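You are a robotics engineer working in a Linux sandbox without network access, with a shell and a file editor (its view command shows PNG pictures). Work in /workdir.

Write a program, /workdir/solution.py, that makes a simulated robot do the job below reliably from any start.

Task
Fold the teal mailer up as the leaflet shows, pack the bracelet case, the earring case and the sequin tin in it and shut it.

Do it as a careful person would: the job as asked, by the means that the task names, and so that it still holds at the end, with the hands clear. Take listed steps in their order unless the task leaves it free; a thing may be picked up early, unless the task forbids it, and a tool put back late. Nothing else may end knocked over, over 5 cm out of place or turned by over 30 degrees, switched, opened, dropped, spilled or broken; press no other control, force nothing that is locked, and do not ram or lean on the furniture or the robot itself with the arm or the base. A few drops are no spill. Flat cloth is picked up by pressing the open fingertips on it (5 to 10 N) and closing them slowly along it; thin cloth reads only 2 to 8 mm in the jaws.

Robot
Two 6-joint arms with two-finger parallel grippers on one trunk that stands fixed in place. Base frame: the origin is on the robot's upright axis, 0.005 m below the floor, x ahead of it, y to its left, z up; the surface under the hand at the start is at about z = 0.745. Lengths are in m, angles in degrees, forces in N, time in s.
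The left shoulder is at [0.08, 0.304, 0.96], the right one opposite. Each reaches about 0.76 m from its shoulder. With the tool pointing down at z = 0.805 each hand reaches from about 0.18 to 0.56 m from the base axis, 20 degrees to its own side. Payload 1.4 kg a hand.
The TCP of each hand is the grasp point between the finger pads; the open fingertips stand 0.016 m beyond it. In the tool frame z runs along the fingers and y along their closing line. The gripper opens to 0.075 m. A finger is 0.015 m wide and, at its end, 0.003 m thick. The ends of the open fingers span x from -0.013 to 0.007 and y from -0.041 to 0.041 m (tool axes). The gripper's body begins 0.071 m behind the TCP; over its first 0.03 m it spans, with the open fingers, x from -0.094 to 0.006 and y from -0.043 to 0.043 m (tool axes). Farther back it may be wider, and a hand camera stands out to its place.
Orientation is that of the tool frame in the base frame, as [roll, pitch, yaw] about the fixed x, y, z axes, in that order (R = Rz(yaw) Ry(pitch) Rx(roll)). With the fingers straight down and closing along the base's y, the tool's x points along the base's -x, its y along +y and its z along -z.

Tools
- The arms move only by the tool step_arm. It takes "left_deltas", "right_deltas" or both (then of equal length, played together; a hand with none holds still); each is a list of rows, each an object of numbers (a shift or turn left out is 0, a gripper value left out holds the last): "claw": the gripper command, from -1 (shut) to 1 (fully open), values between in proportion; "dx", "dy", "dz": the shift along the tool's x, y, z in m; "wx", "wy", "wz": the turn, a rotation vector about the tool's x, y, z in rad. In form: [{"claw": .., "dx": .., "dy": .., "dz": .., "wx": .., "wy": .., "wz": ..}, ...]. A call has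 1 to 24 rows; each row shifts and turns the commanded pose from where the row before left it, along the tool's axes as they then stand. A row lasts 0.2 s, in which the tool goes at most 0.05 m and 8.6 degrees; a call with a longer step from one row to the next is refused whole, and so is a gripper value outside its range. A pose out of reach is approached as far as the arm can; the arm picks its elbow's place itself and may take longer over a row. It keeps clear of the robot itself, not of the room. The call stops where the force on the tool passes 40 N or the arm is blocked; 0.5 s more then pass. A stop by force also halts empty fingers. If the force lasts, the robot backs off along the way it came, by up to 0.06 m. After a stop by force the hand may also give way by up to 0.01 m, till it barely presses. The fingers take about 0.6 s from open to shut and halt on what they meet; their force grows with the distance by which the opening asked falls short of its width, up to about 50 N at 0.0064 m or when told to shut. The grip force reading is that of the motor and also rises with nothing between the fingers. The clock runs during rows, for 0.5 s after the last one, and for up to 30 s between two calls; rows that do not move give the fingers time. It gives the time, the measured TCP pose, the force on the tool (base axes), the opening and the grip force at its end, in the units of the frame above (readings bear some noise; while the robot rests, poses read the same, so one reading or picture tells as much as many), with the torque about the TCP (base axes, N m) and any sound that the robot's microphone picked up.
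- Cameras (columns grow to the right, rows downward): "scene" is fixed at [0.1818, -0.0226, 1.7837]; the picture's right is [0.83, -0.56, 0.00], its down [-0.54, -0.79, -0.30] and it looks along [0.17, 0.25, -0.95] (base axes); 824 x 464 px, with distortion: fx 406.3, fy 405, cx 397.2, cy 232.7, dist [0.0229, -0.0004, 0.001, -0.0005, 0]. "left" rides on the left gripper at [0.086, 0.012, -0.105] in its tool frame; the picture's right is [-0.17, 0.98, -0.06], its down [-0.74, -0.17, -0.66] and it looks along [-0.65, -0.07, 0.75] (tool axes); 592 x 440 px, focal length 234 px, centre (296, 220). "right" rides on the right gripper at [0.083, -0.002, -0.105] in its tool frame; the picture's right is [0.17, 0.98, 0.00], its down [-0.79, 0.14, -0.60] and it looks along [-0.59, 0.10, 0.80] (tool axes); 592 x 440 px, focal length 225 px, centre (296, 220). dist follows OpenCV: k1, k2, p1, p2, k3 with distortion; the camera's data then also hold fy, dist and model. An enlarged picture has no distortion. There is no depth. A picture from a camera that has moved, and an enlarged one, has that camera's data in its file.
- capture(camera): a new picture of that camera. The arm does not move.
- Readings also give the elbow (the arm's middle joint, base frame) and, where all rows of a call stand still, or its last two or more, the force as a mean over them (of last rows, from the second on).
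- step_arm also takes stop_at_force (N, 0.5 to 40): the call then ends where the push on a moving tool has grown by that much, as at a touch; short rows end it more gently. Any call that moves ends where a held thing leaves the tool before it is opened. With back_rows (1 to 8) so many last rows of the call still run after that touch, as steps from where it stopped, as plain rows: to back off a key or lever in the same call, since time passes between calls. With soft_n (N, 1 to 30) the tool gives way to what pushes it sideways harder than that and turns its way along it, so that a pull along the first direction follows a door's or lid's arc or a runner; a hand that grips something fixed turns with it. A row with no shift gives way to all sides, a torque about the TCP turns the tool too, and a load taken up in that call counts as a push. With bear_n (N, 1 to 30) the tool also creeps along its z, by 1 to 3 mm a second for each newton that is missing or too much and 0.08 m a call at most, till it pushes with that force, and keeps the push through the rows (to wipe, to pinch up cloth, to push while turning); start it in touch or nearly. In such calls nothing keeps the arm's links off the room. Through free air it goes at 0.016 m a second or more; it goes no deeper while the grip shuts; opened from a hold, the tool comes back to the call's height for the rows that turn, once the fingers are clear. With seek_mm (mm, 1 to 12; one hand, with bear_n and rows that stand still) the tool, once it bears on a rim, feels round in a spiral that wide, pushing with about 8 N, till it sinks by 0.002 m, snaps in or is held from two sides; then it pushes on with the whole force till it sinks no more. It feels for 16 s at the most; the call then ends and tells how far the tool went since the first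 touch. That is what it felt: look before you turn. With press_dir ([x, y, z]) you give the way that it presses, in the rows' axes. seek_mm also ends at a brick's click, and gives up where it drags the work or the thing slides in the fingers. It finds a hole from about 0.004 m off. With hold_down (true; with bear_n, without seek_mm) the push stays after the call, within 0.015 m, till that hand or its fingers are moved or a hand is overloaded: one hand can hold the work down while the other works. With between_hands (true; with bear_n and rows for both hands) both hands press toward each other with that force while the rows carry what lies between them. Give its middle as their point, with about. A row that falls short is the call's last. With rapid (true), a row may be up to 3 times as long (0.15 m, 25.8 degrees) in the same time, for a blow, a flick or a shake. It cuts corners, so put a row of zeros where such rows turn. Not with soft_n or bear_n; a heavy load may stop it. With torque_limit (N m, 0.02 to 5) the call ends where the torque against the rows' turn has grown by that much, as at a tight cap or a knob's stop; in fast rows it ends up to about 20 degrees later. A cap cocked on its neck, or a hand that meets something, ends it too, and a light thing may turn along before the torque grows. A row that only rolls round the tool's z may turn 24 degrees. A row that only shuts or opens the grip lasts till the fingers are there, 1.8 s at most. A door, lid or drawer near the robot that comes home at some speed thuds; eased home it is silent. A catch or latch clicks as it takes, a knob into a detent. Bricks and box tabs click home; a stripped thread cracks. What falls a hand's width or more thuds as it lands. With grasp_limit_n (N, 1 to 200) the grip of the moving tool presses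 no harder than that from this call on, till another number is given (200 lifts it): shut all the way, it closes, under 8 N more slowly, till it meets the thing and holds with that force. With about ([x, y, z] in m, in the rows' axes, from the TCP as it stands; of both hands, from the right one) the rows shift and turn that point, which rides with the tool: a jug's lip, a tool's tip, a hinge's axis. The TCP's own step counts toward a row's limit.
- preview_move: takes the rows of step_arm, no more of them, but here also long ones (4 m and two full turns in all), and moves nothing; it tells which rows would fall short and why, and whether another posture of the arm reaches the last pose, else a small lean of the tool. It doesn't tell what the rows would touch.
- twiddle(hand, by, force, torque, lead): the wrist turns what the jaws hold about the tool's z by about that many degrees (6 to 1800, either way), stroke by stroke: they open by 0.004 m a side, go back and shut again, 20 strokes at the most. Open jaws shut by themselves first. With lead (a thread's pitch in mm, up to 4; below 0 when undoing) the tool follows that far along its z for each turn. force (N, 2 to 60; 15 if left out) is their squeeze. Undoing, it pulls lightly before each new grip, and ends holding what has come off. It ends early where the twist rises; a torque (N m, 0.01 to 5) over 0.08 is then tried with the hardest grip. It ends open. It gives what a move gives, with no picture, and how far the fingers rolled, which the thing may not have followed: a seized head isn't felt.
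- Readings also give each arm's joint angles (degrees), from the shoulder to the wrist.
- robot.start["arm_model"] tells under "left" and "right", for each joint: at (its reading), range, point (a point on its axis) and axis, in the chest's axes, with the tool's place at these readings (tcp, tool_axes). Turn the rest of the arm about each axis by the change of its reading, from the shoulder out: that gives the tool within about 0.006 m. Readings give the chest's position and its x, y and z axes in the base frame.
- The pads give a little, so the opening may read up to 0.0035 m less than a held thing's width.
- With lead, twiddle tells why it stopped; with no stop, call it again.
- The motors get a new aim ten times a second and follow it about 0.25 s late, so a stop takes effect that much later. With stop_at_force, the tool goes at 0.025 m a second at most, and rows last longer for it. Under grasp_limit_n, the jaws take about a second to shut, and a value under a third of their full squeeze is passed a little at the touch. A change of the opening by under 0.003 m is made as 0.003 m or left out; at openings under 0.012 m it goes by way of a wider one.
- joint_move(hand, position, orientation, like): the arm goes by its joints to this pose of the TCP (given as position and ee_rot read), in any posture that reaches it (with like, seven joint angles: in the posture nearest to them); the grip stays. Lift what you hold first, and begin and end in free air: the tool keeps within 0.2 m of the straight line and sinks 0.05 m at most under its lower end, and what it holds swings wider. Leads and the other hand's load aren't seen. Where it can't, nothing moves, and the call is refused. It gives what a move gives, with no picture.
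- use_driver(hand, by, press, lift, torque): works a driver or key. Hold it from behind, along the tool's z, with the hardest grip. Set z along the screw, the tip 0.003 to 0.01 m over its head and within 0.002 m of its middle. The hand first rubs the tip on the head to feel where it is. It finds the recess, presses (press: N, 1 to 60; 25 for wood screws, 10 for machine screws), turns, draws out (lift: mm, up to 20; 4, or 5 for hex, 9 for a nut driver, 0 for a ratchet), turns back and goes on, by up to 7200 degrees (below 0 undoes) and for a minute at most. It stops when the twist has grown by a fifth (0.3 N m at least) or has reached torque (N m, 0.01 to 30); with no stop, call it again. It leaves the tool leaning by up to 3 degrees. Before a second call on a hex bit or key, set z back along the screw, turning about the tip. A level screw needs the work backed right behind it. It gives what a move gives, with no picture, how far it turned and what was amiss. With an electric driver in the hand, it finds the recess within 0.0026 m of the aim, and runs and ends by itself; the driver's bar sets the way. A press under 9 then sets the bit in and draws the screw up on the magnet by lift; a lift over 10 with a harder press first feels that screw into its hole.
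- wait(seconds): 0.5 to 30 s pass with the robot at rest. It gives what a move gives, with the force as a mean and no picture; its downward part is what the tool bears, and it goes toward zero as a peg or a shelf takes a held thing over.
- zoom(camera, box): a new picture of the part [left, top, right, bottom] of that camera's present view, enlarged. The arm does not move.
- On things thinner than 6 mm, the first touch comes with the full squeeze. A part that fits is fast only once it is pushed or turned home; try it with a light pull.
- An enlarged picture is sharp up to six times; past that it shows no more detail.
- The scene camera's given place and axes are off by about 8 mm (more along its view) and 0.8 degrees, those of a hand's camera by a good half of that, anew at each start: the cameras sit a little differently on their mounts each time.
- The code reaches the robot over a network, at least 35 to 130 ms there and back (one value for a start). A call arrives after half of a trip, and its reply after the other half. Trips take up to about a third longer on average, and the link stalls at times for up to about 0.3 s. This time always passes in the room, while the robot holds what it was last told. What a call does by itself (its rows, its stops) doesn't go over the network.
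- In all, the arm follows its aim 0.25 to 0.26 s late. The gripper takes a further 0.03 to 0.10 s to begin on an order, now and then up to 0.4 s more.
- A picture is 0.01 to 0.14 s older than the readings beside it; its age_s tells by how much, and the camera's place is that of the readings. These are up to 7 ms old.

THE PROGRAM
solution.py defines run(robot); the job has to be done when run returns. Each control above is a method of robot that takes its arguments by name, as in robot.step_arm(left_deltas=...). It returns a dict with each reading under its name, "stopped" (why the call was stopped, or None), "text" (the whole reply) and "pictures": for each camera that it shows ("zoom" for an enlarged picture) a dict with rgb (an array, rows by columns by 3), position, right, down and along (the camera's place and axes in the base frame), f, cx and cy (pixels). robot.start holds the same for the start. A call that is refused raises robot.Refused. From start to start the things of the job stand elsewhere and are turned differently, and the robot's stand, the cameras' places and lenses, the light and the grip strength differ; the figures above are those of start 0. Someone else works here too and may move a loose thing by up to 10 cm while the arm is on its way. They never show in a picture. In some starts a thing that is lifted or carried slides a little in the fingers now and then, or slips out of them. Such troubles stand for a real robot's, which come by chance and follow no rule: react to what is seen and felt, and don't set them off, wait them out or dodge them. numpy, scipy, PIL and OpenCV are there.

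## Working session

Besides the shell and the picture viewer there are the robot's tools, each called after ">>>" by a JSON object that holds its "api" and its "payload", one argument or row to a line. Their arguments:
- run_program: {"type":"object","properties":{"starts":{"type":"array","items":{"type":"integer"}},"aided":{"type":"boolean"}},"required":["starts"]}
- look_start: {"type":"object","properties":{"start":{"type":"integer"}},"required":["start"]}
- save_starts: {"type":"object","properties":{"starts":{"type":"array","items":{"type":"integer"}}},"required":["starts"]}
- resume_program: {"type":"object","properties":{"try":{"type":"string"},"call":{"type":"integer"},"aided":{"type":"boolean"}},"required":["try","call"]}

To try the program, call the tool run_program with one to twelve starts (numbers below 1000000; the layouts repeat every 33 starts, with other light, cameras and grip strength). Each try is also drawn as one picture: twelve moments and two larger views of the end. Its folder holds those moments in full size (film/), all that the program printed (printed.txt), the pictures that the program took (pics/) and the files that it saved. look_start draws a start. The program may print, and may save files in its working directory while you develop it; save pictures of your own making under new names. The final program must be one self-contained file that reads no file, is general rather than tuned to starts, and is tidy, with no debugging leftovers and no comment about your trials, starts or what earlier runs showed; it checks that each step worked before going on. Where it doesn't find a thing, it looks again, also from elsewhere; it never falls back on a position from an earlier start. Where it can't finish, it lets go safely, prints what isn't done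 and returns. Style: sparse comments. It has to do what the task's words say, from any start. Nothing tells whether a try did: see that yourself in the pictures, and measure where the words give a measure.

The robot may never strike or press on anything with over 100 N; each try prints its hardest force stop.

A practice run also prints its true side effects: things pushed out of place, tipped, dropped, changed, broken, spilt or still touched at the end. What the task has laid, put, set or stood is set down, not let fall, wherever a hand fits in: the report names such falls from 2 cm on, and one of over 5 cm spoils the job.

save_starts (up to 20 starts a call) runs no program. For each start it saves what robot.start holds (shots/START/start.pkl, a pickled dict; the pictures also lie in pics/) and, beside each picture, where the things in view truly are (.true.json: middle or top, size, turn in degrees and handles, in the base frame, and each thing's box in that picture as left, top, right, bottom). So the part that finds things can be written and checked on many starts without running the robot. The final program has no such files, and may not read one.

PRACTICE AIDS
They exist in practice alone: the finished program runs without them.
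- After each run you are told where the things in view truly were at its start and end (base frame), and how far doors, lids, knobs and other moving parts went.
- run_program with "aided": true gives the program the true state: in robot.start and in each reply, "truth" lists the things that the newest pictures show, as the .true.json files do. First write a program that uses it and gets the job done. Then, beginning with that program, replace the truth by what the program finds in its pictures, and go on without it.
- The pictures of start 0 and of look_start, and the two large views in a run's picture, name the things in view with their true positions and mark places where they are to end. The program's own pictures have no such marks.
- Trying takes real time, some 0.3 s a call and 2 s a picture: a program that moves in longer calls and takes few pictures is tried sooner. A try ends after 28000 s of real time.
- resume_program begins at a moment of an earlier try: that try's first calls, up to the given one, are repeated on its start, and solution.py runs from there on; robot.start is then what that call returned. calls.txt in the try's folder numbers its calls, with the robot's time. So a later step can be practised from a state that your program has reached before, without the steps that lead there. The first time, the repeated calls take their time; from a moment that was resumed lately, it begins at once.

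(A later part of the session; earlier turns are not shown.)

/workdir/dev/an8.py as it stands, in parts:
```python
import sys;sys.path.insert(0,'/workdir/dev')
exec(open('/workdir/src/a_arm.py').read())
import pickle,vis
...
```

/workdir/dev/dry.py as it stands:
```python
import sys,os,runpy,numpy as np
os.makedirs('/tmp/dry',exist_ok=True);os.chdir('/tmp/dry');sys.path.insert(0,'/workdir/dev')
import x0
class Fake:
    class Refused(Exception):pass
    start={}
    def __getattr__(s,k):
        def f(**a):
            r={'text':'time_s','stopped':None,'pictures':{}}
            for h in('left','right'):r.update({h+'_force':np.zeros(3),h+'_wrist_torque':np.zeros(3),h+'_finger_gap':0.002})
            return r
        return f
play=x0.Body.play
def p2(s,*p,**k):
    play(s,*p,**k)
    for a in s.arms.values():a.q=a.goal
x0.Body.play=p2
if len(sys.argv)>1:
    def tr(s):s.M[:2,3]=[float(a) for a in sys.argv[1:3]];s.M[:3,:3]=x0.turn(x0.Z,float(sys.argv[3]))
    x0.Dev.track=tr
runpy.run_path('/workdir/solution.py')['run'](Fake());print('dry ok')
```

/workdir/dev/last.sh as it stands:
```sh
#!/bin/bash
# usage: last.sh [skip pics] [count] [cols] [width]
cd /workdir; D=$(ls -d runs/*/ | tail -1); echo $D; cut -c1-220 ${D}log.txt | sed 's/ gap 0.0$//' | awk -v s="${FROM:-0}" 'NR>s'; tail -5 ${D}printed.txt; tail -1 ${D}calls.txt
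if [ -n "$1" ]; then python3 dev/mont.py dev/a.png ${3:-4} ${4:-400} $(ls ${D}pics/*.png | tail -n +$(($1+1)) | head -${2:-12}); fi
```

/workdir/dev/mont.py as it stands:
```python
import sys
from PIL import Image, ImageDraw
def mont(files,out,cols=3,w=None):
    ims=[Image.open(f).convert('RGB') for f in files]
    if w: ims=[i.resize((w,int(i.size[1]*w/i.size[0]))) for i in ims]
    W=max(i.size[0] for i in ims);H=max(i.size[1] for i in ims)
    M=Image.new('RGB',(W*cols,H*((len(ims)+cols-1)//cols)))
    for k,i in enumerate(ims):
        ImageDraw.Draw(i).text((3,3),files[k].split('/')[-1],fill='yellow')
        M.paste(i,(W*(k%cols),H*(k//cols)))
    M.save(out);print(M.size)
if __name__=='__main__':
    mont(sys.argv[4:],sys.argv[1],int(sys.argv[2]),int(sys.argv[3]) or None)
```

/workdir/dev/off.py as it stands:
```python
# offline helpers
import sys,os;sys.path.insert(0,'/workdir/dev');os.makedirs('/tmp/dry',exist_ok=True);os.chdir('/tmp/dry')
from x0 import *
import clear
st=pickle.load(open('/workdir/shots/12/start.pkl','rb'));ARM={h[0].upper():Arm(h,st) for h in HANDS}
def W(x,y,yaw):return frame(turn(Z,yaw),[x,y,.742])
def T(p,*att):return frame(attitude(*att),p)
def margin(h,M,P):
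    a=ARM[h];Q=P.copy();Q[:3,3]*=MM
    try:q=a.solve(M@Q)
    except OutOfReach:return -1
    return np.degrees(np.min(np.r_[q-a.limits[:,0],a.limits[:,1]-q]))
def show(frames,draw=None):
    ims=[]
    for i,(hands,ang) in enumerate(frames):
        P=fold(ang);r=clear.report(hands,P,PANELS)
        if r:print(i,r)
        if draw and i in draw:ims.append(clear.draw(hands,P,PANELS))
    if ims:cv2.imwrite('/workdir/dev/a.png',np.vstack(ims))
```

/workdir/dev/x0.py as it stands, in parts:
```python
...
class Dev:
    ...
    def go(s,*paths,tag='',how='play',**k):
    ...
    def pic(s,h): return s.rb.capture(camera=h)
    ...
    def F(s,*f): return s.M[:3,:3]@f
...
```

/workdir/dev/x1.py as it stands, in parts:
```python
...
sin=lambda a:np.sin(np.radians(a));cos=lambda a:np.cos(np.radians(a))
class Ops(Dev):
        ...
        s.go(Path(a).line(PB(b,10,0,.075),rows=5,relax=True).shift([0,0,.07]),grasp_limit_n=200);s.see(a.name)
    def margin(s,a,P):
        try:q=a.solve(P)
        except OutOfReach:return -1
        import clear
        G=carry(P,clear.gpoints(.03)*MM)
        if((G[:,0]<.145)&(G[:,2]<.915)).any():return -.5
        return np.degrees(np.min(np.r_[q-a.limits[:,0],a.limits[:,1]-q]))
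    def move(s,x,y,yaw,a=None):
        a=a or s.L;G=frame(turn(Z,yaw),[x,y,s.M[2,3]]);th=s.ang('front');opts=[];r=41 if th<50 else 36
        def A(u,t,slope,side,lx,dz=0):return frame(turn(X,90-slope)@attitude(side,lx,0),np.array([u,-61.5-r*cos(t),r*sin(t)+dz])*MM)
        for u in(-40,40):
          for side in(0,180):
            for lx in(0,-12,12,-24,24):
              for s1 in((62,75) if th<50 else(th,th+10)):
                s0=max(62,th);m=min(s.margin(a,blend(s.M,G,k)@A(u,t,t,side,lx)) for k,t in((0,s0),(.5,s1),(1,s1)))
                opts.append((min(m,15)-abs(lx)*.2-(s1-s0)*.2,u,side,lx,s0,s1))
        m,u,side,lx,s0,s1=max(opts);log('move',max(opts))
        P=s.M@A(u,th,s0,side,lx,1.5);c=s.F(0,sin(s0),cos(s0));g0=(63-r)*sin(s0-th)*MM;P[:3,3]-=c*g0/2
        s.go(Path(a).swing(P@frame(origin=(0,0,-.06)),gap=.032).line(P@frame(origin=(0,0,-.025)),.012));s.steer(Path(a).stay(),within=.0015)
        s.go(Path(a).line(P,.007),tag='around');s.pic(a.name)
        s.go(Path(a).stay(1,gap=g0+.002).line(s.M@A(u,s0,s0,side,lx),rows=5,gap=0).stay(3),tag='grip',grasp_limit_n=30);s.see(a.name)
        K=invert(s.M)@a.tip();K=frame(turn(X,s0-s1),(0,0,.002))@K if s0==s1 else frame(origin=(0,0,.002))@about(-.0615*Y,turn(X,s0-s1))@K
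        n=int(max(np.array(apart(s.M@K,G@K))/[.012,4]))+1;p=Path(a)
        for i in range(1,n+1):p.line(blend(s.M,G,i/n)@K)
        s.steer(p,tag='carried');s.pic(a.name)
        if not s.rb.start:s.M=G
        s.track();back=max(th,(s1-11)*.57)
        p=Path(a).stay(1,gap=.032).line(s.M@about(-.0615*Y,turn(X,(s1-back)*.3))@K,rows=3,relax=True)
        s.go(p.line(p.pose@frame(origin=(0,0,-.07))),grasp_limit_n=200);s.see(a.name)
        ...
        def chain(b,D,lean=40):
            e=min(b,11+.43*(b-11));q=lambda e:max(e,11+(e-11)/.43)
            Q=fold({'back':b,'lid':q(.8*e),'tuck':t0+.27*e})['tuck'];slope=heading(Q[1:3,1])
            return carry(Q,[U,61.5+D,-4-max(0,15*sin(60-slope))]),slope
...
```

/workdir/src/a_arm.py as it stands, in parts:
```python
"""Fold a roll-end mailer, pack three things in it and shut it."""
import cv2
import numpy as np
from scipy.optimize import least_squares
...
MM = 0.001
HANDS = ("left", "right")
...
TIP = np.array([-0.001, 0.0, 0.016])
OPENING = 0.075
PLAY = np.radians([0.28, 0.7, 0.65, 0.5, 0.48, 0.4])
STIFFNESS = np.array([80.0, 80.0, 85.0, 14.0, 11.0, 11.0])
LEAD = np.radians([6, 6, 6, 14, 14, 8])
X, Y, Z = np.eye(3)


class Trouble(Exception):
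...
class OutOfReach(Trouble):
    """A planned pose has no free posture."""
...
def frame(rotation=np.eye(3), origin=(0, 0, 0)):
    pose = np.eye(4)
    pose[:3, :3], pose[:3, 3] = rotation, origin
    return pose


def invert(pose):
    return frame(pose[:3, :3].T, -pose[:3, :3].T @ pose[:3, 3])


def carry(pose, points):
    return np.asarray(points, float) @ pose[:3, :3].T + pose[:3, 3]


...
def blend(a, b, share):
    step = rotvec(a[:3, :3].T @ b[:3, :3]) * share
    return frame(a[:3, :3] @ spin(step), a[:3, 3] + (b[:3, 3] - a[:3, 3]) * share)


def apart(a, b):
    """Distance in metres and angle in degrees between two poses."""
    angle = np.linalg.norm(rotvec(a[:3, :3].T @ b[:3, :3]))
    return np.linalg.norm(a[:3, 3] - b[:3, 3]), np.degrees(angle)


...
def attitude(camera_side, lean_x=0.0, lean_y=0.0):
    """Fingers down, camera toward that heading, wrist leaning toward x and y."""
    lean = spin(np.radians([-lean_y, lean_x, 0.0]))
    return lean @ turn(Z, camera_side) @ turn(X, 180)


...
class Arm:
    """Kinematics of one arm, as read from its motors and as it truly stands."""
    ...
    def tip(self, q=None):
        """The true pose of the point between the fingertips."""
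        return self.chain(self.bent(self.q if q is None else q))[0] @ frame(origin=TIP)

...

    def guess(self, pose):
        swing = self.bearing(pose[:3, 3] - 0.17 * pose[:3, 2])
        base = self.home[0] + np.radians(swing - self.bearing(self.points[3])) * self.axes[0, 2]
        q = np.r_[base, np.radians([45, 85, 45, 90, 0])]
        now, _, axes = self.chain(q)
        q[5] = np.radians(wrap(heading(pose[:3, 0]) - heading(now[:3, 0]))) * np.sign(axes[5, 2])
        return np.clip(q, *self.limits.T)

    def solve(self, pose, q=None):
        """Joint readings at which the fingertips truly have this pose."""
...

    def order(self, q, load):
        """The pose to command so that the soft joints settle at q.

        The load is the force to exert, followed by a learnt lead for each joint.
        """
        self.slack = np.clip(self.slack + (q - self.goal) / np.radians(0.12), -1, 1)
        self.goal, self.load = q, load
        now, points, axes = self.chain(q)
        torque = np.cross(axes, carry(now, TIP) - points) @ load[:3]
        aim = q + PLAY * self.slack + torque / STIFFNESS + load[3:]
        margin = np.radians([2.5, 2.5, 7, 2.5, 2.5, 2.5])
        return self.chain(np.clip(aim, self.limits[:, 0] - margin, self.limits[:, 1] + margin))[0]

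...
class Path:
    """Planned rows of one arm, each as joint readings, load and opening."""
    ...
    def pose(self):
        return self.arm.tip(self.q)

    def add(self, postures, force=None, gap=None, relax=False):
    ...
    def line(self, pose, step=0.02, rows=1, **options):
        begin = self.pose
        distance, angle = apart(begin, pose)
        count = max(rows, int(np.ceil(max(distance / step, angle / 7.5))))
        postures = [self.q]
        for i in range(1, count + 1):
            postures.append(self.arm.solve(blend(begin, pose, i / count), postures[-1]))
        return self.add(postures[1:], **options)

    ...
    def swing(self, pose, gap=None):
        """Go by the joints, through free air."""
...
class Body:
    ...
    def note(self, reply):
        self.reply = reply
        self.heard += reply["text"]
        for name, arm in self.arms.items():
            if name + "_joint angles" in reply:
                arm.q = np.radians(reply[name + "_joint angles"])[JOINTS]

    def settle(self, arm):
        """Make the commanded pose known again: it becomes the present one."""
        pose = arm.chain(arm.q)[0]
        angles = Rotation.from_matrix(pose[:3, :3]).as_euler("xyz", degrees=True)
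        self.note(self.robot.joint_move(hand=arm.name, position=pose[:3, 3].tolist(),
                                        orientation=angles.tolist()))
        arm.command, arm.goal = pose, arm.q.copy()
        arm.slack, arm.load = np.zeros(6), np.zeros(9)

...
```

>>> {"api": "resume_program", "payload": {
  "try": "032_start12",
  "call": 119,
  "aided": true
}}

```text
start 12: the program crashed; ended at 203 s after 19 calls; force stops 0; side effects: none; picture: runs/033_start12/film.png
truly, at the start (base frame, m): teal mailer middle [0.4, 0.095, 0.742], turned -98.0 degrees; bracelet case middle [0.498, -0.207, 0.758], turned 96.0 degrees; teal mailer inside top [0.404, 0.094, 0.744], turned -98.0 degrees; earring case middle [0.388, -0.193, 0.758], turned 134.0 degrees; sequin tin middle [0.317, -0.218, 0.758], turned -92.0 degrees; teal mailer front wall middle [0.308, 0.107, 0.742], turned to 0.0 degrees (shut 90.0, open 0.0); teal mailer left front ear middle [0.326, 0.228, 0.742], turned to -0.0 degrees (shut 90.0, open 0.0); teal mailer right front ear middle [0.293, -0.014, 0.742], turned to -0.0 degrees (shut 90.0, open 0.0); teal mailer left outer wall middle [0.418, 0.223, 0.742], turned to 0.0 degrees (shut 90.0, open 0.0); teal mailer right outer wall middle [0.383, -0.034, 0.742], turned to 0.0 degrees (shut 90.0, open 0.0); teal mailer back wall middle [0.492, 0.082, 0.742], turned to -0.0 degrees (shut 90.0, open 0.0); teal mailer left wall top middle [0.422, 0.258, 0.742], turned to 0.0 degrees (shut 90.0, open 0.0); teal mailer right wall top middle [0.378, -0.069, 0.742], turned to 0.0 degrees (shut 90.0, open 0.0); teal mailer right inner wall middle [0.373, -0.103, 0.742], turned to 0.0 degrees (shut 90.0, open 0.0); order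 board middle [0.418, -0.208, 0.745], turned -89.0 degrees; teal mailer left inner wall middle [0.427, 0.292, 0.742], turned to 0.0 degrees (shut 90.0, open 0.0)
truly, at the end (base frame, m): teal mailer middle [0.337, 0.072, 0.742], turned -48.0 degrees; bracelet case middle [0.498, -0.207, 0.758], turned 96.0 degrees; teal mailer inside top [0.34, 0.074, 0.744], turned -48.0 degrees; earring case middle [0.388, -0.193, 0.758], turned 134.0 degrees; sequin tin middle [0.317, -0.218, 0.758], turned -92.0 degrees; teal mailer front wall middle [0.27, 0.012, 0.755], turned to 25.4 degrees (shut 90.0, open 0.0); teal mailer right front ear middle [0.353, -0.079, 0.755], turned to 0.0 degrees (shut 90.0, open 0.0); teal mailer right outer wall middle [0.424, -0.025, 0.742], turned to 0.0 degrees (shut 90.0, open 0.0); teal mailer right wall top middle [0.447, -0.051, 0.742], turned to 0.2 degrees (shut 90.0, open 0.0); teal mailer left front ear middle [0.189, 0.103, 0.755], turned to 0.0 degrees (shut 90.0, open 0.0); teal mailer back wall middle [0.406, 0.134, 0.742], turned to -0.0 degrees (shut 90.0, open 0.0); teal mailer left outer wall middle [0.25, 0.168, 0.742], turned to 0.0 degrees (shut 90.0, open 0.0); teal mailer right inner wall middle [0.47, -0.076, 0.748], turned to 11.0 degrees (shut 90.0, open 0.0); teal mailer right back ear middle [0.487, 0.042, 0.742], turned to 0.0 degrees (shut 90.0, open 0.0); teal mailer left wall top middle [0.226, 0.194, 0.742], turned to 0.8 degrees (shut 90.0, open 0.0); teal mailer left back ear middle [0.323, 0.224, 0.742], turned to 0.0 degrees (shut 90.0, open 0.0)
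truly, parts that move: teal mailer front wall turns from 90 (shut) to 0 (open) degrees: 0 at the start, 0 to 25.9 on the way, 25.4 at the end; teal mailer left front ear turns from 90 (shut) to 0 (open) degrees: -0 at the start, -0 to -0 on the way, 0 at the end; teal mailer right front ear turns from 90 (shut) to 0 (open) degrees: -0 at the start, -0 to -0 on the way, 0 at the end; teal mailer left outer wall turns from 90 (shut) to 0 (open) degrees: 0 at the start, 0 to 0 on the way, 0 at the end; teal mailer right outer wall turns from 90 (shut) to 0 (open) degrees: 0 at the start, 0 to 0 on the way, 0 at the end; teal mailer back wall turns from 90 (shut) to 0 (open) degrees: -0 at the start, -0 to -0 on the way, -0 at the end; teal mailer left wall top turns from 90 (shut) to 0 (open) degrees: 0 at the start, 0 to 1.2 on the way, 0.8 at the end; teal mailer right wall top turns from 90 (shut) to 0 (open) degrees: 0 at the start, 0 to 0.2 on the way, 0.2 at the end
Traceback (most recent call last):
  File "/workdir/dev/x0.py", line 52, in go
    try:getattr(s.b,how)(*paths,**k)
        ~~~~~~~~~~~~~~~~^^^^^^^^^^^^
  File "a_arm", line 284, in play
x0.Trouble: an arm fell short

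During handling of the above exception, another exception occurred:

Traceback (most recent call last):
  File "solution.py", line 7, in run
    d.move(.39,.16,5);d.save('moved')
    ~~~~~~^^^^^^^^^^^
  File "/workdir/dev/x1.py", line 83, in move
    s.go(p.line(p.pose@frame(origin=(0,0,-.07))),grasp_limit_n=200);s.see(a.name)
    ~~~~^^^^^^^^^^^^^^^^^^^^^^^^^^^^^^^^^^^^^^^^^^^^^^^^^^^^^^^^^^^
  File "/workdir/dev/x0.py", line 55, in go
    for a in s.b.arms.values():s.b.settle(a)
                               ~~~~~~~~~~^^^
  File "a_arm", line 260, in settle
  File "/workdir/dev/devkit.py", line 23, in g
    try:r=f(**a)
          ~^^^^^
Refused: it found no way there; nothing moved
```

```bash
cd /workdir && dev/last.sh
```

```text
runs/033_start12/
  #121 337,72,742 y-48 F=25 Li=32 Lt=1
  #122 337,72,742 y-48 F=25 Li=32 Lt=1
move (10.2, 40, 180, -24, 62, 62)
  #123 !! left hand out of reach, approached as far as the arm can: row 10 (row 10: the arm would meet the robot's body; short by 0.01 m and 3.0 degrees)
TROUBLE an arm fell short
  #127 !! left hand out of reach, approached as far as the arm can: row 3 (row 3: the arm would meet the robot's body; short by 0.006 m and 0.0 degrees)
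TROUBLE an arm fell short
#129 around l at17,-117,56 err-0,0,-1 F-0,-0,1 g 31.8 0.1
  #130 337,72,742 y-48 F=25 Li=32 Lt=1 Ri=11
  #131 !! left hand out of reach, approached as far as the arm can: row 2 (row 2: the arm would meet the robot's body; short by 0.01 m and 1.0 degrees)
TROUBLE an arm fell short
#133 grip l at19,-115,56 err-0,0,-1 F-1,-1,0 g 0.0 0.1
  #134 337,72,742 y-48 F=25 Li=32 Lt=1 Ri=11
#135 carried l at73,44,58 err-1,2,0 F-10,1,0 g 0.0 0.1
  #136 337,72,742 y-48 F=25 Ri=11
  #137 !! left hand out of reach, approached as far as the arm can: row 7 (row 7: the arm would meet the robot's body; short by 0.005 m and 1.0 degrees)
TROUBLE an arm fell short
   REFUSED joint_move it found no way there; nothing moved
           ~~~~~~~~~~~~^^
Refused: it found no way there; nothing moved
137 203.1 s step_arm
```

```bash
cd /workdir && cp solution.py dev/s_move.py && cat > solution.py <<'E'
import sys;sys.path.insert(0,'/workdir/dev')
from x1 import *
def run(robot):
    d=Ops(robot,'027_start12/cal.pkl');L,R,F=d.L,d.R,d.F
    rng=np.random.default_rng(0);out=[]
    d.go(Path(R).swing(frame(attitude(150),[.42,-.4,.97])))
    for a,n in((L,380),(R,120)):
        sg=1 if a is L else -1
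        if a is R:d.go(Path(L).swing(frame(attitude(210),[.35,.55,.97])))
        d.go(Path(a).swing(frame(attitude(180-sg*20),[.38,sg*.15,.88])));d.pic(a.name);k=0
        while k<n:
            A=attitude(rng.uniform(0,360),rng.uniform(-45,15),rng.uniform(-45,45));P=frame(A,[.36,sg*rng.uniform(-.2,.5),rng.uniform(.745,.93)])
            try:q=a.solve(P)
            except OutOfReach:continue
            k+=1;P=a.chain(q)[0];c=a.command.copy();rows=[a.row(P,.04),a.row(frame(origin=(-.3,0,0))@P,.04)];a.command=c;a.gap=.075
            out.append((a.name,P,robot.preview_move(**{a.name+'_deltas':rows})['text']))
    pickle.dump((out,robot.start),open('prev.pkl','wb'))
E
```

```text
(no output)
```

>>> {"api": "resume_program", "payload": {
  "try": "027_start12",
  "call": 25
}}

```text
start 12: the program crashed; ended at 36 s after 0 calls; force stops 0; side effects: none; picture: runs/034_start12/film.png
truly, at the start (base frame, m): teal mailer middle [0.4, 0.095, 0.742], turned -98.0 degrees; bracelet case middle [0.498, -0.207, 0.758], turned 96.0 degrees; teal mailer inside top [0.404, 0.094, 0.744], turned -98.0 degrees; earring case middle [0.388, -0.193, 0.758], turned 134.0 degrees; sequin tin middle [0.317, -0.218, 0.758], turned -92.0 degrees; teal mailer front wall middle [0.308, 0.107, 0.742], turned to 0.0 degrees (shut 90.0, open 0.0); teal mailer left front ear middle [0.326, 0.228, 0.742], turned to -0.0 degrees (shut 90.0, open 0.0); teal mailer right front ear middle [0.293, -0.014, 0.742], turned to -0.0 degrees (shut 90.0, open 0.0); teal mailer left outer wall middle [0.418, 0.223, 0.742], turned to 0.0 degrees (shut 90.0, open 0.0); teal mailer right outer wall middle [0.383, -0.034, 0.742], turned to 0.0 degrees (shut 90.0, open 0.0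); teal mailer back wall middle [0.492, 0.082, 0.742], turned to -0.0 degrees (shut 90.0, open 0.0); teal mailer left wall top middle [0.422, 0.258, 0.742], turned to 0.0 degrees (shut 90.0, open 0.0); teal mailer right wall top middle [0.378, -0.069, 0.742], turned to 0.0 degrees (shut 90.0, open 0.0); teal mailer right inner wall middle [0.373, -0.103, 0.742], turned to 0.0 degrees (shut 90.0, open 0.0); order board middle [0.418, -0.208, 0.745], turned -89.0 degrees; teal mailer left inner wall middle [0.427, 0.292, 0.742], turned to 0.0 degrees (shut 90.0, open 0.0)
truly, at the end (base frame, m): teal mailer middle [0.4, 0.095, 0.742], turned -98.0 degrees; bracelet case middle [0.498, -0.207, 0.758], turned 96.0 degrees; teal mailer inside top [0.404, 0.094, 0.744], turned -98.0 degrees; earring case middle [0.388, -0.193, 0.758], turned 134.0 degrees; sequin tin middle [0.317, -0.218, 0.758], turned -92.0 degrees; order board middle [0.418, -0.208, 0.745], turned -89.0 degrees; teal mailer right inner wall middle [0.373, -0.103, 0.742], turned to 0.0 degrees (shut 90.0, open 0.0); teal mailer right wall top middle [0.378, -0.069, 0.742], turned to 0.0 degrees (shut 90.0, open 0.0); teal mailer left inner wall middle [0.427, 0.292, 0.742], turned to 0.0 degrees (shut 90.0, open 0.0); teal mailer left front ear middle [0.326, 0.228, 0.742], turned to -0.0 degrees (shut 90.0, open 0.0); teal mailer left wall top middle [0.422, 0.258, 0.742], turned to 0.0 degrees (shut 90.0, open 0.0); teal mailer right front ear middle [0.293, -0.014, 0.742], turned to -0.0 degrees (shut 90.0, open 0.0); teal mailer right outer wall middle [0.383, -0.034, 0.742], turned to 0.0 degrees (shut 90.0, open 0.0); teal mailer left outer wall middle [0.418, 0.223, 0.742], turned to 0.0 degrees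 (shut 90.0, open 0.0); teal mailer right back ear middle [0.474, -0.039, 0.742], turned to 0.0 degrees (shut 90.0, open 0.0); teal mailer left back ear middle [0.507, 0.203, 0.742], turned to 0.0 degrees (shut 90.0, open 0.0)
truly, parts that move: teal mailer front wall turns from 90 (shut) to 0 (open) degrees: 0 at the start, 0 to 0 on the way, 0 at the end; teal mailer left front ear turns from 90 (shut) to 0 (open) degrees: -0 at the start, -0 to -0 on the way, -0 at the end; teal mailer right front ear turns from 90 (shut) to 0 (open) degrees: -0 at the start, -0 to -0 on the way, -0 at the end; teal mailer left outer wall turns from 90 (shut) to 0 (open) degrees: 0 at the start, 0 to 0 on the way, 0 at the end; teal mailer right outer wall turns from 90 (shut) to 0 (open) degrees: 0 at the start, 0 to 0 on the way, 0 at the end; teal mailer back wall turns from 90 (shut) to 0 (open) degrees: -0 at the start, -0 to -0 on the way, -0 at the end; teal mailer left wall top turns from 90 (shut) to 0 (open) degrees: 0 at the start, 0 to 0 on the way, 0 at the end; teal mailer right wall top turns from 90 (shut) to 0 (open) degrees: 0 at the start, 0 to 0 on the way, 0 at the end
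Traceback (most recent call last):
  File "solution.py", line 6, in run
    d.go(Path(R).swing(frame(attitude(150),[.42,-.4,.97])))
         ~~~~~~~~~~~~~^^^^^^^^^^^^^^^^^^^^^^^^^^^^^^^^^^^^
  File "a_arm", line 232, in swing
  File "a_arm", line 165, in solve
x0.OutOfReach: the right hand cannot reach [ 0.4 -0.4  1. ]
```

```bash
cd /workdir && D=$(ls -d runs/*/ | tail -1); python3 - <<E
import pickle,re,collections
o,_=pickle.load(open('$D/prev.pkl','rb'))
print(collections.Counter(re.sub(r'-?[\d.]+','#',t)[:260] for _,_,t in o).most_common(9));print(o[0][2])
E
python3 dev/mont.py dev/a.png 2 592 $(ls ${D}pics/*.png | tail -2)
```

```text
Traceback (most recent call last):
  File "<stdin>", line 2, in <module>
FileNotFoundError: [Errno 2] No such file or directory: 'runs/034_start12//prev.pkl'
ls: cannot access 'runs/034_start12/pics/*.png': No such file or directory
Traceback (most recent call last):
  File "/workdir/dev/mont.py", line 13, in <module>
    mont(sys.argv[4:],sys.argv[1],int(sys.argv[2]),int(sys.argv[3]) or None)
    ~~~~^^^^^^^^^^^^^^^^^^^^^^^^^^^^^^^^^^^^^^^^^^^^^^^^^^^^^^^^^^^^^^^^^^^^
  File "/workdir/dev/mont.py", line 6, in mont
    W=max(i.size[0] for i in ims);H=max(i.size[1] for i in ims)
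ValueError: max() iterable argument is empty
```

View /workdir/dev/a.png

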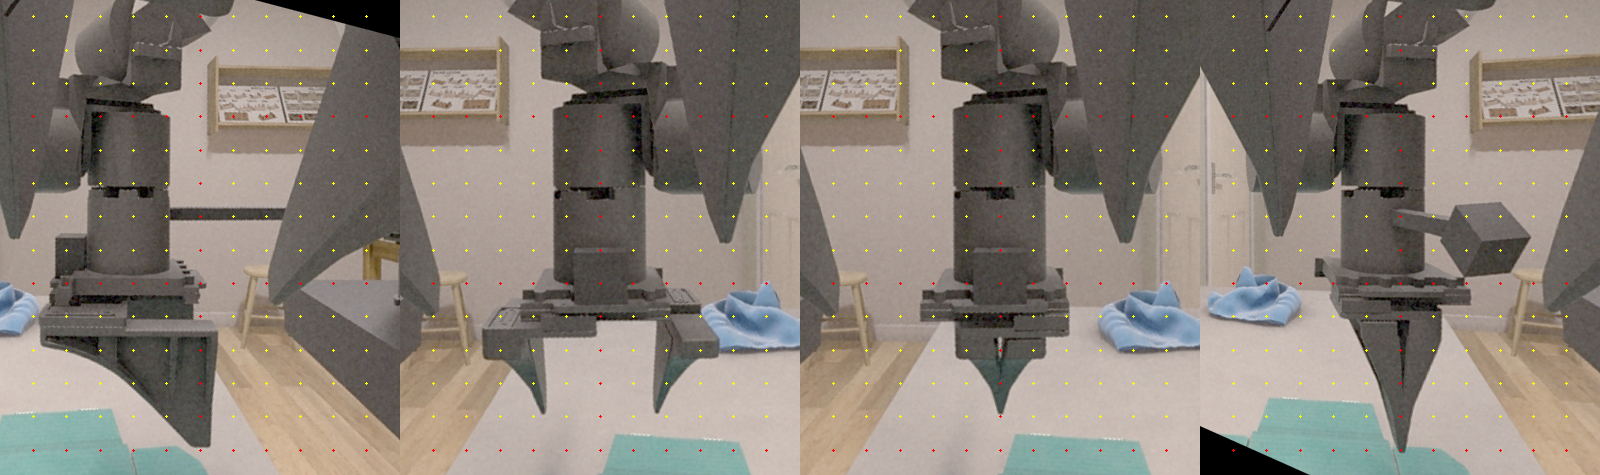

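```bash
cd /workdir && sed -i 's/attitude(150),\[.42,-.4,.97\]/attitude(160),[.3,-.42,.93]/; s/attitude(210),\[.35,.55,.97\]/attitude(215),[.26,.5,.93]/' solution.py && python3 dev/dry.py 2>&1 | tail -3
```

```text
dry ok
```

>>> {"api": "resume_program", "payload": {
  "try": "027_start12",
  "call": 25
}}

```text
start 12: the program ran to its end; ended at 87 s after 506 calls; force stops 0; side effects: none; picture: runs/035_start12/film.png
truly, at the start (base frame, m): teal mailer middle [0.4, 0.095, 0.742], turned -98.0 degrees; bracelet case middle [0.498, -0.207, 0.758], turned 96.0 degrees; teal mailer inside top [0.404, 0.094, 0.744], turned -98.0 degrees; earring case middle [0.388, -0.193, 0.758], turned 134.0 degrees; sequin tin middle [0.317, -0.218, 0.758], turned -92.0 degrees; teal mailer front wall middle [0.308, 0.107, 0.742], turned to 0.0 degrees (shut 90.0, open 0.0); teal mailer left front ear middle [0.326, 0.228, 0.742], turned to -0.0 degrees (shut 90.0, open 0.0); teal mailer right front ear middle [0.293, -0.014, 0.742], turned to -0.0 degrees (shut 90.0, open 0.0); teal mailer left outer wall middle [0.418, 0.223, 0.742], turned to 0.0 degrees (shut 90.0, open 0.0); teal mailer right outer wall middle [0.383, -0.034, 0.742], turned to 0.0 degrees (shut 90.0, open 0.0); teal mailer back wall middle [0.492, 0.082, 0.742], turned to -0.0 degrees (shut 90.0, open 0.0); teal mailer left wall top middle [0.422, 0.258, 0.742], turned to 0.0 degrees (shut 90.0, open 0.0); teal mailer right wall top middle [0.378, -0.069, 0.742], turned to 0.0 degrees (shut 90.0, open 0.0); teal mailer right inner wall middle [0.373, -0.103, 0.742], turned to 0.0 degrees (shut 90.0, open 0.0); order board middle [0.418, -0.208, 0.745], turned -89.0 degrees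; teal mailer left inner wall middle [0.427, 0.292, 0.742], turned to 0.0 degrees (shut 90.0, open 0.0)
truly, at the end (base frame, m): teal mailer middle [0.4, 0.095, 0.742], turned -98.0 degrees; bracelet case middle [0.498, -0.207, 0.758], turned 96.0 degrees; teal mailer inside top [0.404, 0.094, 0.744], turned -98.0 degrees; earring case middle [0.388, -0.193, 0.758], turned 134.0 degrees; sequin tin middle [0.317, -0.218, 0.758], turned -92.0 degrees; teal mailer right inner wall middle [0.373, -0.103, 0.742], turned to 0.0 degrees (shut 90.0, open 0.0); order board middle [0.418, -0.208, 0.745], turned -89.0 degrees; teal mailer right wall top middle [0.378, -0.069, 0.742], turned to 0.0 degrees (shut 90.0, open 0.0); teal mailer right outer wall middle [0.383, -0.034, 0.742], turned to 0.0 degrees (shut 90.0, open 0.0); teal mailer right back ear middle [0.474, -0.039, 0.742], turned to 0.0 degrees (shut 90.0, open 0.0); teal mailer right front ear middle [0.293, -0.014, 0.742], turned to -0.0 degrees (shut 90.0, open 0.0); teal mailer right lid wing middle [0.569, -0.04, 0.742], turned to 0.0 degrees (shut 90.0, open 0.0); teal mailer back wall middle [0.492, 0.082, 0.742], turned to -0.0 degrees (shut 90.0, open 0.0); teal mailer front wall middle [0.308, 0.107, 0.742], turned to 0.0 degrees (shut 90.0, open 0.0); teal mailer left inner wall middle [0.427, 0.292, 0.742], turned to 0.0 degrees (shut 90.0, open 0.0); teal mailer lid middle [0.583, 0.07, 0.742], turned to 0.0 degrees (shut 90.0, open 0.0)
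truly, parts that move: teal mailer front wall turns from 90 (shut) to 0 (open) degrees: 0 at the start, 0 to 0 on the way, 0 at the end; teal mailer left front ear turns from 90 (shut) to 0 (open) degrees: -0 at the start, -0 to -0 on the way, -0 at the end; teal mailer right front ear turns from 90 (shut) to 0 (open) degrees: -0 at the start, -0 to -0 on the way, -0 at the end; teal mailer left outer wall turns from 90 (shut) to 0 (open) degrees: 0 at the start, 0 to 0 on the way, 0 at the end; teal mailer right outer wall turns from 90 (shut) to 0 (open) degrees: 0 at the start, 0 to 0 on the way, 0 at the end; teal mailer back wall turns from 90 (shut) to 0 (open) degrees: -0 at the start, -0 to -0 on the way, -0 at the end; teal mailer left wall top turns from 90 (shut) to 0 (open) degrees: 0 at the start, 0 to 0 on the way, 0 at the end; teal mailer right wall top turns from 90 (shut) to 0 (open) degrees: 0 at the start, 0 to 0 on the way, 0 at the end
```

```bash
cd /workdir && D=$(ls -d runs/*/ | tail -1); python3 - <<E
import pickle,re,collections
o,_=pickle.load(open('$D/prev.pkl','rb'))
for x in collections.Counter(re.sub(r'-?[\d.]+','#',t)[:200] for _,_,t in o).most_common(7):print(x)
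print(o[0][2])
E
python3 dev/mont.py dev/a.png 2 500 $(ls ${D}pics/*.png | tail -2)
```

```text
("left hand would fall short: row # (row #: the arm would meet the robot's body; short by # m and # degrees; no clear posture reaches the last pose from here)", 272)
("right hand would fall short: row # (row #: the arm would meet the robot's body; short by # m and # degrees; no clear posture reaches the last pose from here)", 85)
('every row is in reach', 36)
("left hand would fall short: row # (row #: the arm would meet the robot's body; short by # m and # degrees; no clear posture reaches the last pose from here; it does with the tool turned by [#, #, #] d", 34)
('left hand would fall short: row # (row #: joint # at its end (# is at the shoulder); short by # m and # degrees; no clear posture reaches the last pose from here)', 29)
("right hand would fall short: row # (row #: the arm would meet the robot's body; short by # m and # degrees; no clear posture reaches the last pose from here; it does with the tool turned by [#, #, #] ", 12)
('left hand would fall short: row # (row #: joint # at its end (# is at the shoulder); short by # m and # degrees; no clear posture reaches the last pose from here; it does with the tool turned by [#, #', 9)
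left hand would fall short: row 2 (row 2: the arm would meet the robot's body; short by 0.154 m and 0.0 degrees; no clear posture reaches the last pose from here)
(1000, 371)
```

View /workdir/dev/a.png

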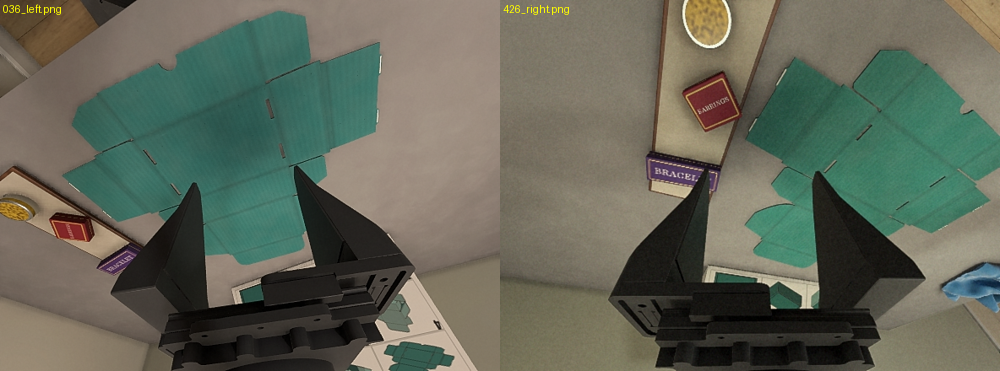

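```bash
cd /workdir && cat > dev/f2.py <<'E'
from off import *
import re
o,_=pickle.load(open('/workdir/runs/035_start12/prev.pkl','rb'));S=[]
for h,P,t in o:
    m=re.search(r"short: row 2 \(row 2: the arm would meet the robot's body; short by ([\d.]+) m",t)
    if m:S.append(frame(origin=(-.3+float(m[1]),0,0))@P@frame(origin=TIP))
B=np.array([[0,0,-10],[-44,0,-85],[-44,0,-130],[-44,0,-185],[-44,0,-256],[97,5,-132]])*MM
C=np.array([carry(P,B) for P in S]);print(len(S))
def D(x):
    a,z0,z1,b,cx,cr,br=x[:7]
    box=np.linalg.norm(np.maximum(0,np.stack([C[...,0]-a,np.maximum(z0-C[...,2],C[...,2]-z1),np.abs(C[...,1])-b],-1)),axis=-1)
    col=np.hypot(C[...,0]-cx,C[...,1])-cr
    base=np.hypot(np.maximum(0,np.hypot(C[...,0]-.06,np.abs(C[...,1])-.3)-br),np.maximum(0,C[...,2]-.97))
    return np.stack([box,col,base],-1)-x[7:,None]
x0=np.r_[.12,.8,.89,.4,0,.03,.05,.03,.07,.05,.055,.055,.035]
r=least_squares(lambda x:np.r_[D(x).min((1,2))*1e3,(x-x0)*50],x0,loss='soft_l1',f_scale=3,x_scale=.01)
print(r.x*1e3);e=D(r.x);print(np.percentile(e.min((1,2))*1e3,[1,5,25,50,75,95,99]),np.bincount(e.reshape(len(S),-1).argmin(1),minlength=18).reshape(6,3).T)
for i in np.argsort(-e.min((1,2)))[:6]:print(e[i].min().round(3),S[i][:3,3]*1e3,C[i,4]*1e3,C[i,5]*1e3)
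E
python3 dev/f2.py
```

```text
409
[152.8 783.  856.3 422.6  12.9  -0.7  52.3  37.3  81.8  44.5   8.7  43.6  21.4]
[-26.5 -16.8  -6.6  -0.    6.1  12.6  21. ] [[ 62 186   0   0   4  62]
 [  0  10   0   0   9   2]
 [  0  37   0   0   0  37]]
0.035 [221.  330.5 927.2] [ 222.7  134.7 1097.9] [ 107.9  264.9 1026. ]
0.031 [132.  103.3 925.9] [ -21.3  105.3 1135.6] [ 15.6 204.9 980.7]
0.029 [ 148.7 -127.1  937.5] [ -30.   -57.5 1112.7] [ 156.1  -61.5 1087.5]
0.022 [188.6 386.  894.2] [ 268.4  236.3 1090.9] [ 115.8  326.1 1028.2]
0.021 [348.4 -76.9 769. ] [137.8 -74.2 921. ] [319.7 -27.2 922.5]
0.019 [ 137.3 -415.2  929.6] [ -43.2 -455.8 1111.9] [  98.4 -339.9 1069.9]
```

```bash
cd /workdir && python3 - <<'E'
s=open('dev/f2.py').read();s=s[:s.index('B=np')]+'''
S=np.array(S);rng=np.random.default_rng(0)
B0=np.array([[0,0,-10,30],[-20,35,-75,45],[-70,35,-75,45],[-44,0,-150,55],[-44,0,-240,65],[97,5,-132,40]])*MM
def D(x):
    a,z0,z1,b,cr,br=x[:6];B=x[6:].reshape(-1,4);B=np.r_[B,B[:3]*[1,-1,1,1]];C=np.einsum('nij,kj->nki',S[:,:3,:3],B[:,:3])+S[:,None,:3,3]
    box=np.linalg.norm(np.maximum(0,np.stack([C[...,0]-a,np.maximum(z0-C[...,2],C[...,2]-z1),np.abs(C[...,1])-b],-1)),axis=-1)
    col=np.hypot(C[...,0],C[...,1])-cr
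    base=np.hypot(np.maximum(0,np.hypot(C[...,0]-.06,np.abs(C[...,1])-.3)-br),np.maximum(0,C[...,2]-.97))
    return np.stack([box,col,base],-1)-B[:,3,None]
x0=np.r_[.125,.8,.89,.4,0.01,.05,B0.ravel()]
r=min((least_squares(lambda x:np.r_[D(x).min((1,2))*1e3,(x-x0)*100],x0+rng.normal(0,.008,len(x0)),loss='soft_l1',f_scale=3,x_scale=.01) for _ in range(8)),key=lambda r:r.cost)
print(r.x[:6]*1e3,r.x[6:].reshape(-1,4)*1e3);e=D(r.x);print(np.percentile(e.min((1,2))*1e3,[1,5,25,50,75,95,99]),np.bincount(e.reshape(len(S),-1).argmin(1),minlength=27).reshape(9,3).T)
'''
open('dev/f2.py','w').write(s)
E
python3 dev/f2.py
```

```text
[230.4 785.6 942.5 460.5   5.1  93.1] [[   4.9   -2.5   -7.5    0. ]
 [ -26.8   46.1  -49.3    0. ]
 [  29.    40.9 -133.1    0. ]
 [ -55.3   -7.  -133.1    0. ]
 [ -47.    -4.7 -242.6    0. ]
 [ 103.7    3.8  -57.9    0. ]]
[-0. -0. -0. -0. -0. -0. -0.] [[ 28  64 101  92  21  10   1  42  44]
 [  0   0   0   0   0   0   0   0   0]
 [  0   1   3   0   0   0   0   1   1]]
```

```bash
cd /workdir && python3 - <<'E'
s=open('dev/f2.py').read()
s=s.replace("box=np.linalg.norm(np.maximum(0,np.stack([C[...,0]-a,np.maximum(z0-C[...,2],C[...,2]-z1),np.abs(C[...,1])-b],-1)),axis=-1)","q=np.stack([C[...,0]-a,np.maximum(z0-C[...,2],C[...,2]-z1),np.abs(C[...,1])-b],-1);box=np.linalg.norm(np.maximum(0,q),axis=-1)+np.minimum(0,q.max(-1))")
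open('dev/f2.py','w').write(s)
E
python3 dev/f2.py
```

```text
[139.5 797.8 847.1 417.6  -9.7  39.4] [[  -3.7  -36.1  -19.7   40.2]
 [  -7.2   47.8  -72.2   44.4]
 [ -79.8   49.1  -79.3   42.6]
 [ -56.6    4.9 -135.    61.4]
 [ -41.7  -21.4 -216.6   42.5]
 [  89.     5.7 -137.3   38.2]]
[-15.9  -8.4  -2.2   0.    2.2   9.3  19.4] [[46 41 14 12  5 64 42 49 41]
 [ 0  0  1  5  6  6  0  1  1]
 [ 2 13  2  1  1 37  2 12  5]]
```

```bash
cd /workdir && python3 - <<'E'
s=open('/workdir/src/a_arm.py').read()
a=s.index("    def guess(self");b=s.index("    def order(self")
s=s[:a]+'''    def shape(self, poses):
        """The six angles that the arm's links make for these fingertip poses."""
        upper, fore = np.linalg.norm(np.diff(self.points[1:4], axis=0), axis=1)
        reach = poses[..., :3, :3] @ WRIST + poses[..., :3, 3] - self.points[0]
        base = np.arctan2(reach[..., 1], reach[..., 0])
        out = np.stack([np.cos(base), np.sin(base), 0 * base], -1)
        aside = np.cross(Z, out)
        x, y, z = np.moveaxis(poses[..., :3, :3], -1, 0)
        pitch = np.arctan2((z * out).sum(-1), -z[..., 2])
        shoulder = self.points[1] - self.points[0]
        ahead = (reach * out).sum(-1) - np.hypot(*shoulder[:2]) - WRIST_LINK * np.sin(pitch)
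        above = reach[..., 2] - shoulder[2] + WRIST_LINK * np.cos(pitch)
        elbow = np.arccos(np.clip((ahead ** 2 + above ** 2 - upper ** 2 - fore ** 2) / (2 * upper * fore), -1, 1))
        rise = np.arctan2(above, ahead) + np.arctan2(fore * np.sin(elbow), upper + fore * np.cos(elbow))
        return np.stack([base, -rise, elbow, rise - elbow - pitch, np.arcsin(np.clip((z * aside).sum(-1), -1, 1)),
                         np.arctan2((x * aside).sum(-1), (y * aside).sum(-1))], -1)

    def inverse(self, poses):
        return self.home + self.shape(poses) - self.shape(self.tool @ frame(origin=TIP))

    def solve(self, pose):
        """Joint readings at which the fingertips truly have this pose."""
        wanted = self.inverse(pose)
        q = wanted - self.offset
        for _ in range(2):
            if not np.all((self.limits[:, 0] < q) & (q < self.limits[:, 1])):
                raise OutOfReach(f"the {self.name} hand cannot reach {pose[:3, 3].round(3).tolist()}")
            q = q + wanted - self.inverse(self.tip(q))
        return q

    def ease(self, poses):
        """How far poses stay from the joints' ends (degrees) and from the robot's body (mm)."""
        q = self.inverse(poses) - self.offset
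        joints = np.degrees(np.minimum(q - self.limits[:, 0], self.limits[:, 1] - q).min(-1))
        x, y, z = np.moveaxis(poses[..., :3, :3] @ HAND_BALLS[:, :3].T + poses[..., :3, 3:], -2, 0)
        beam = np.stack([x - 0.14, np.abs(z - 0.823) - 0.025, np.abs(y) - 0.42])
        beam = np.linalg.norm(np.maximum(beam, 0), axis=0)
        mount = np.hypot(np.maximum(np.hypot(x - 0.06, np.abs(y) - 0.3) - 0.04, 0), np.maximum(z - 0.97, 0))
        room = np.minimum(np.minimum(beam, mount), np.hypot(x, y)) - HAND_BALLS[:, 3]
        return np.minimum(joints, room.min(-1) / MM - 8)

'''+s[b:]
s=s.replace('''        postures = [self.q]
        for i in range(1, count + 1):
            postures.append(self.arm.solve(blend(begin, pose, i / count), postures[-1]))
        return self.add(postures[1:], **options)''','''        return self.add([self.arm.solve(blend(begin, pose, i / count)) for i in range(1, count + 1)], **options)''')
s=s.replace("OPENING = 0.075\n",'''OPENING = 0.075
WRIST = np.array([-0.043, 0.0, -0.182])
WRIST_LINK = 0.074
HAND_BALLS = MM * np.array([[-4, 36, -20, 40], [-4, -36, -20, 40], [-7, 48, -72, 44], [-7, -48, -72, 44],
                            [-80, 49, -79, 43], [-80, -49, -79, 43], [-52, 0, -135, 61], [-44, 0, -217, 55],
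                            [89, 5, -137, 38]])
''')
s=s.replace('''        self.note(self.robot.joint_move(hand=arm.name, position=pose[:3, 3].tolist(),
                                        orientation=angles.tolist()))
''','''        with suppress(self.robot.Refused):
            self.note(self.robot.joint_move(hand=arm.name, position=pose[:3, 3].tolist(),
                                            orientation=angles.tolist()))
''').replace("import cv2\n","from contextlib import suppress\n\nimport cv2\n")
open('/workdir/src/a_arm.py','w').write(s)
s=open('/workdir/dev/x1.py').read()
a=s.index("    def margin(");b=s.index("    def move(")
s=s[:a]+"    def margin(s,a,P):return float(a.ease(P))\n"+s[b:]
open('/workdir/dev/x1.py','w').write(s)
s=open('/workdir/dev/off.py').read()
a=s.index("    try:q=a.solve");b=s.index("def show")
open('/workdir/dev/off.py','w').write(s[:a]+"    return float(a.ease(M@Q))\n"+s[b:])
E
cat > dev/f3.py <<'E'
from off import *
rng=np.random.default_rng(0)
for n in(0,12,22,28):
  st=pickle.load(open(f'/workdir/shots/{n}/start.pkl','rb'))
  for h in HANDS:
    a=Arm(h,st);I=invert(a.tool@frame(origin=TIP));p=carry(I,a.points);ax=a.axes@I[:3,:3].T
    c=p[4]+ax[4]*((p[5]-p[4])@ax[4]);E=[];F=[]
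    for k in range(50):
        q=np.radians([rng.uniform(-60,60),rng.uniform(10,80),rng.uniform(25,110),rng.uniform(-30,75),rng.uniform(35,145),rng.uniform(-100,100)])
        E.append(np.degrees(a.inverse(a.chain(q)[0]@frame(origin=TIP))-q));P=a.tip(q);F.append(apart(a.tip(a.solve(P)),P)[0]*1e6)
    print(c*1e3,np.linalg.norm(c-p[3])*1e3,(a.points[1:4]-a.points[0])@a.axes[1]*1e3,np.abs(E).max(0),max(F))
E
python3 dev/f3.py 2>&1 | tail
```

```text
Traceback (most recent call last):
  File "/workdir/dev/f3.py", line 10, in <module>
    E.append(np.degrees(a.inverse(a.chain(q)[0]@frame(origin=TIP))-q));P=a.tip(q);F.append(apart(a.tip(a.solve(P)),P)[0]*1e6)
                                                                                                       ~~~~~~~^^^
  File "a_arm", line 177, in solve
x0.OutOfReach: the left hand cannot reach [0.514, 0.237, 1.584]
```

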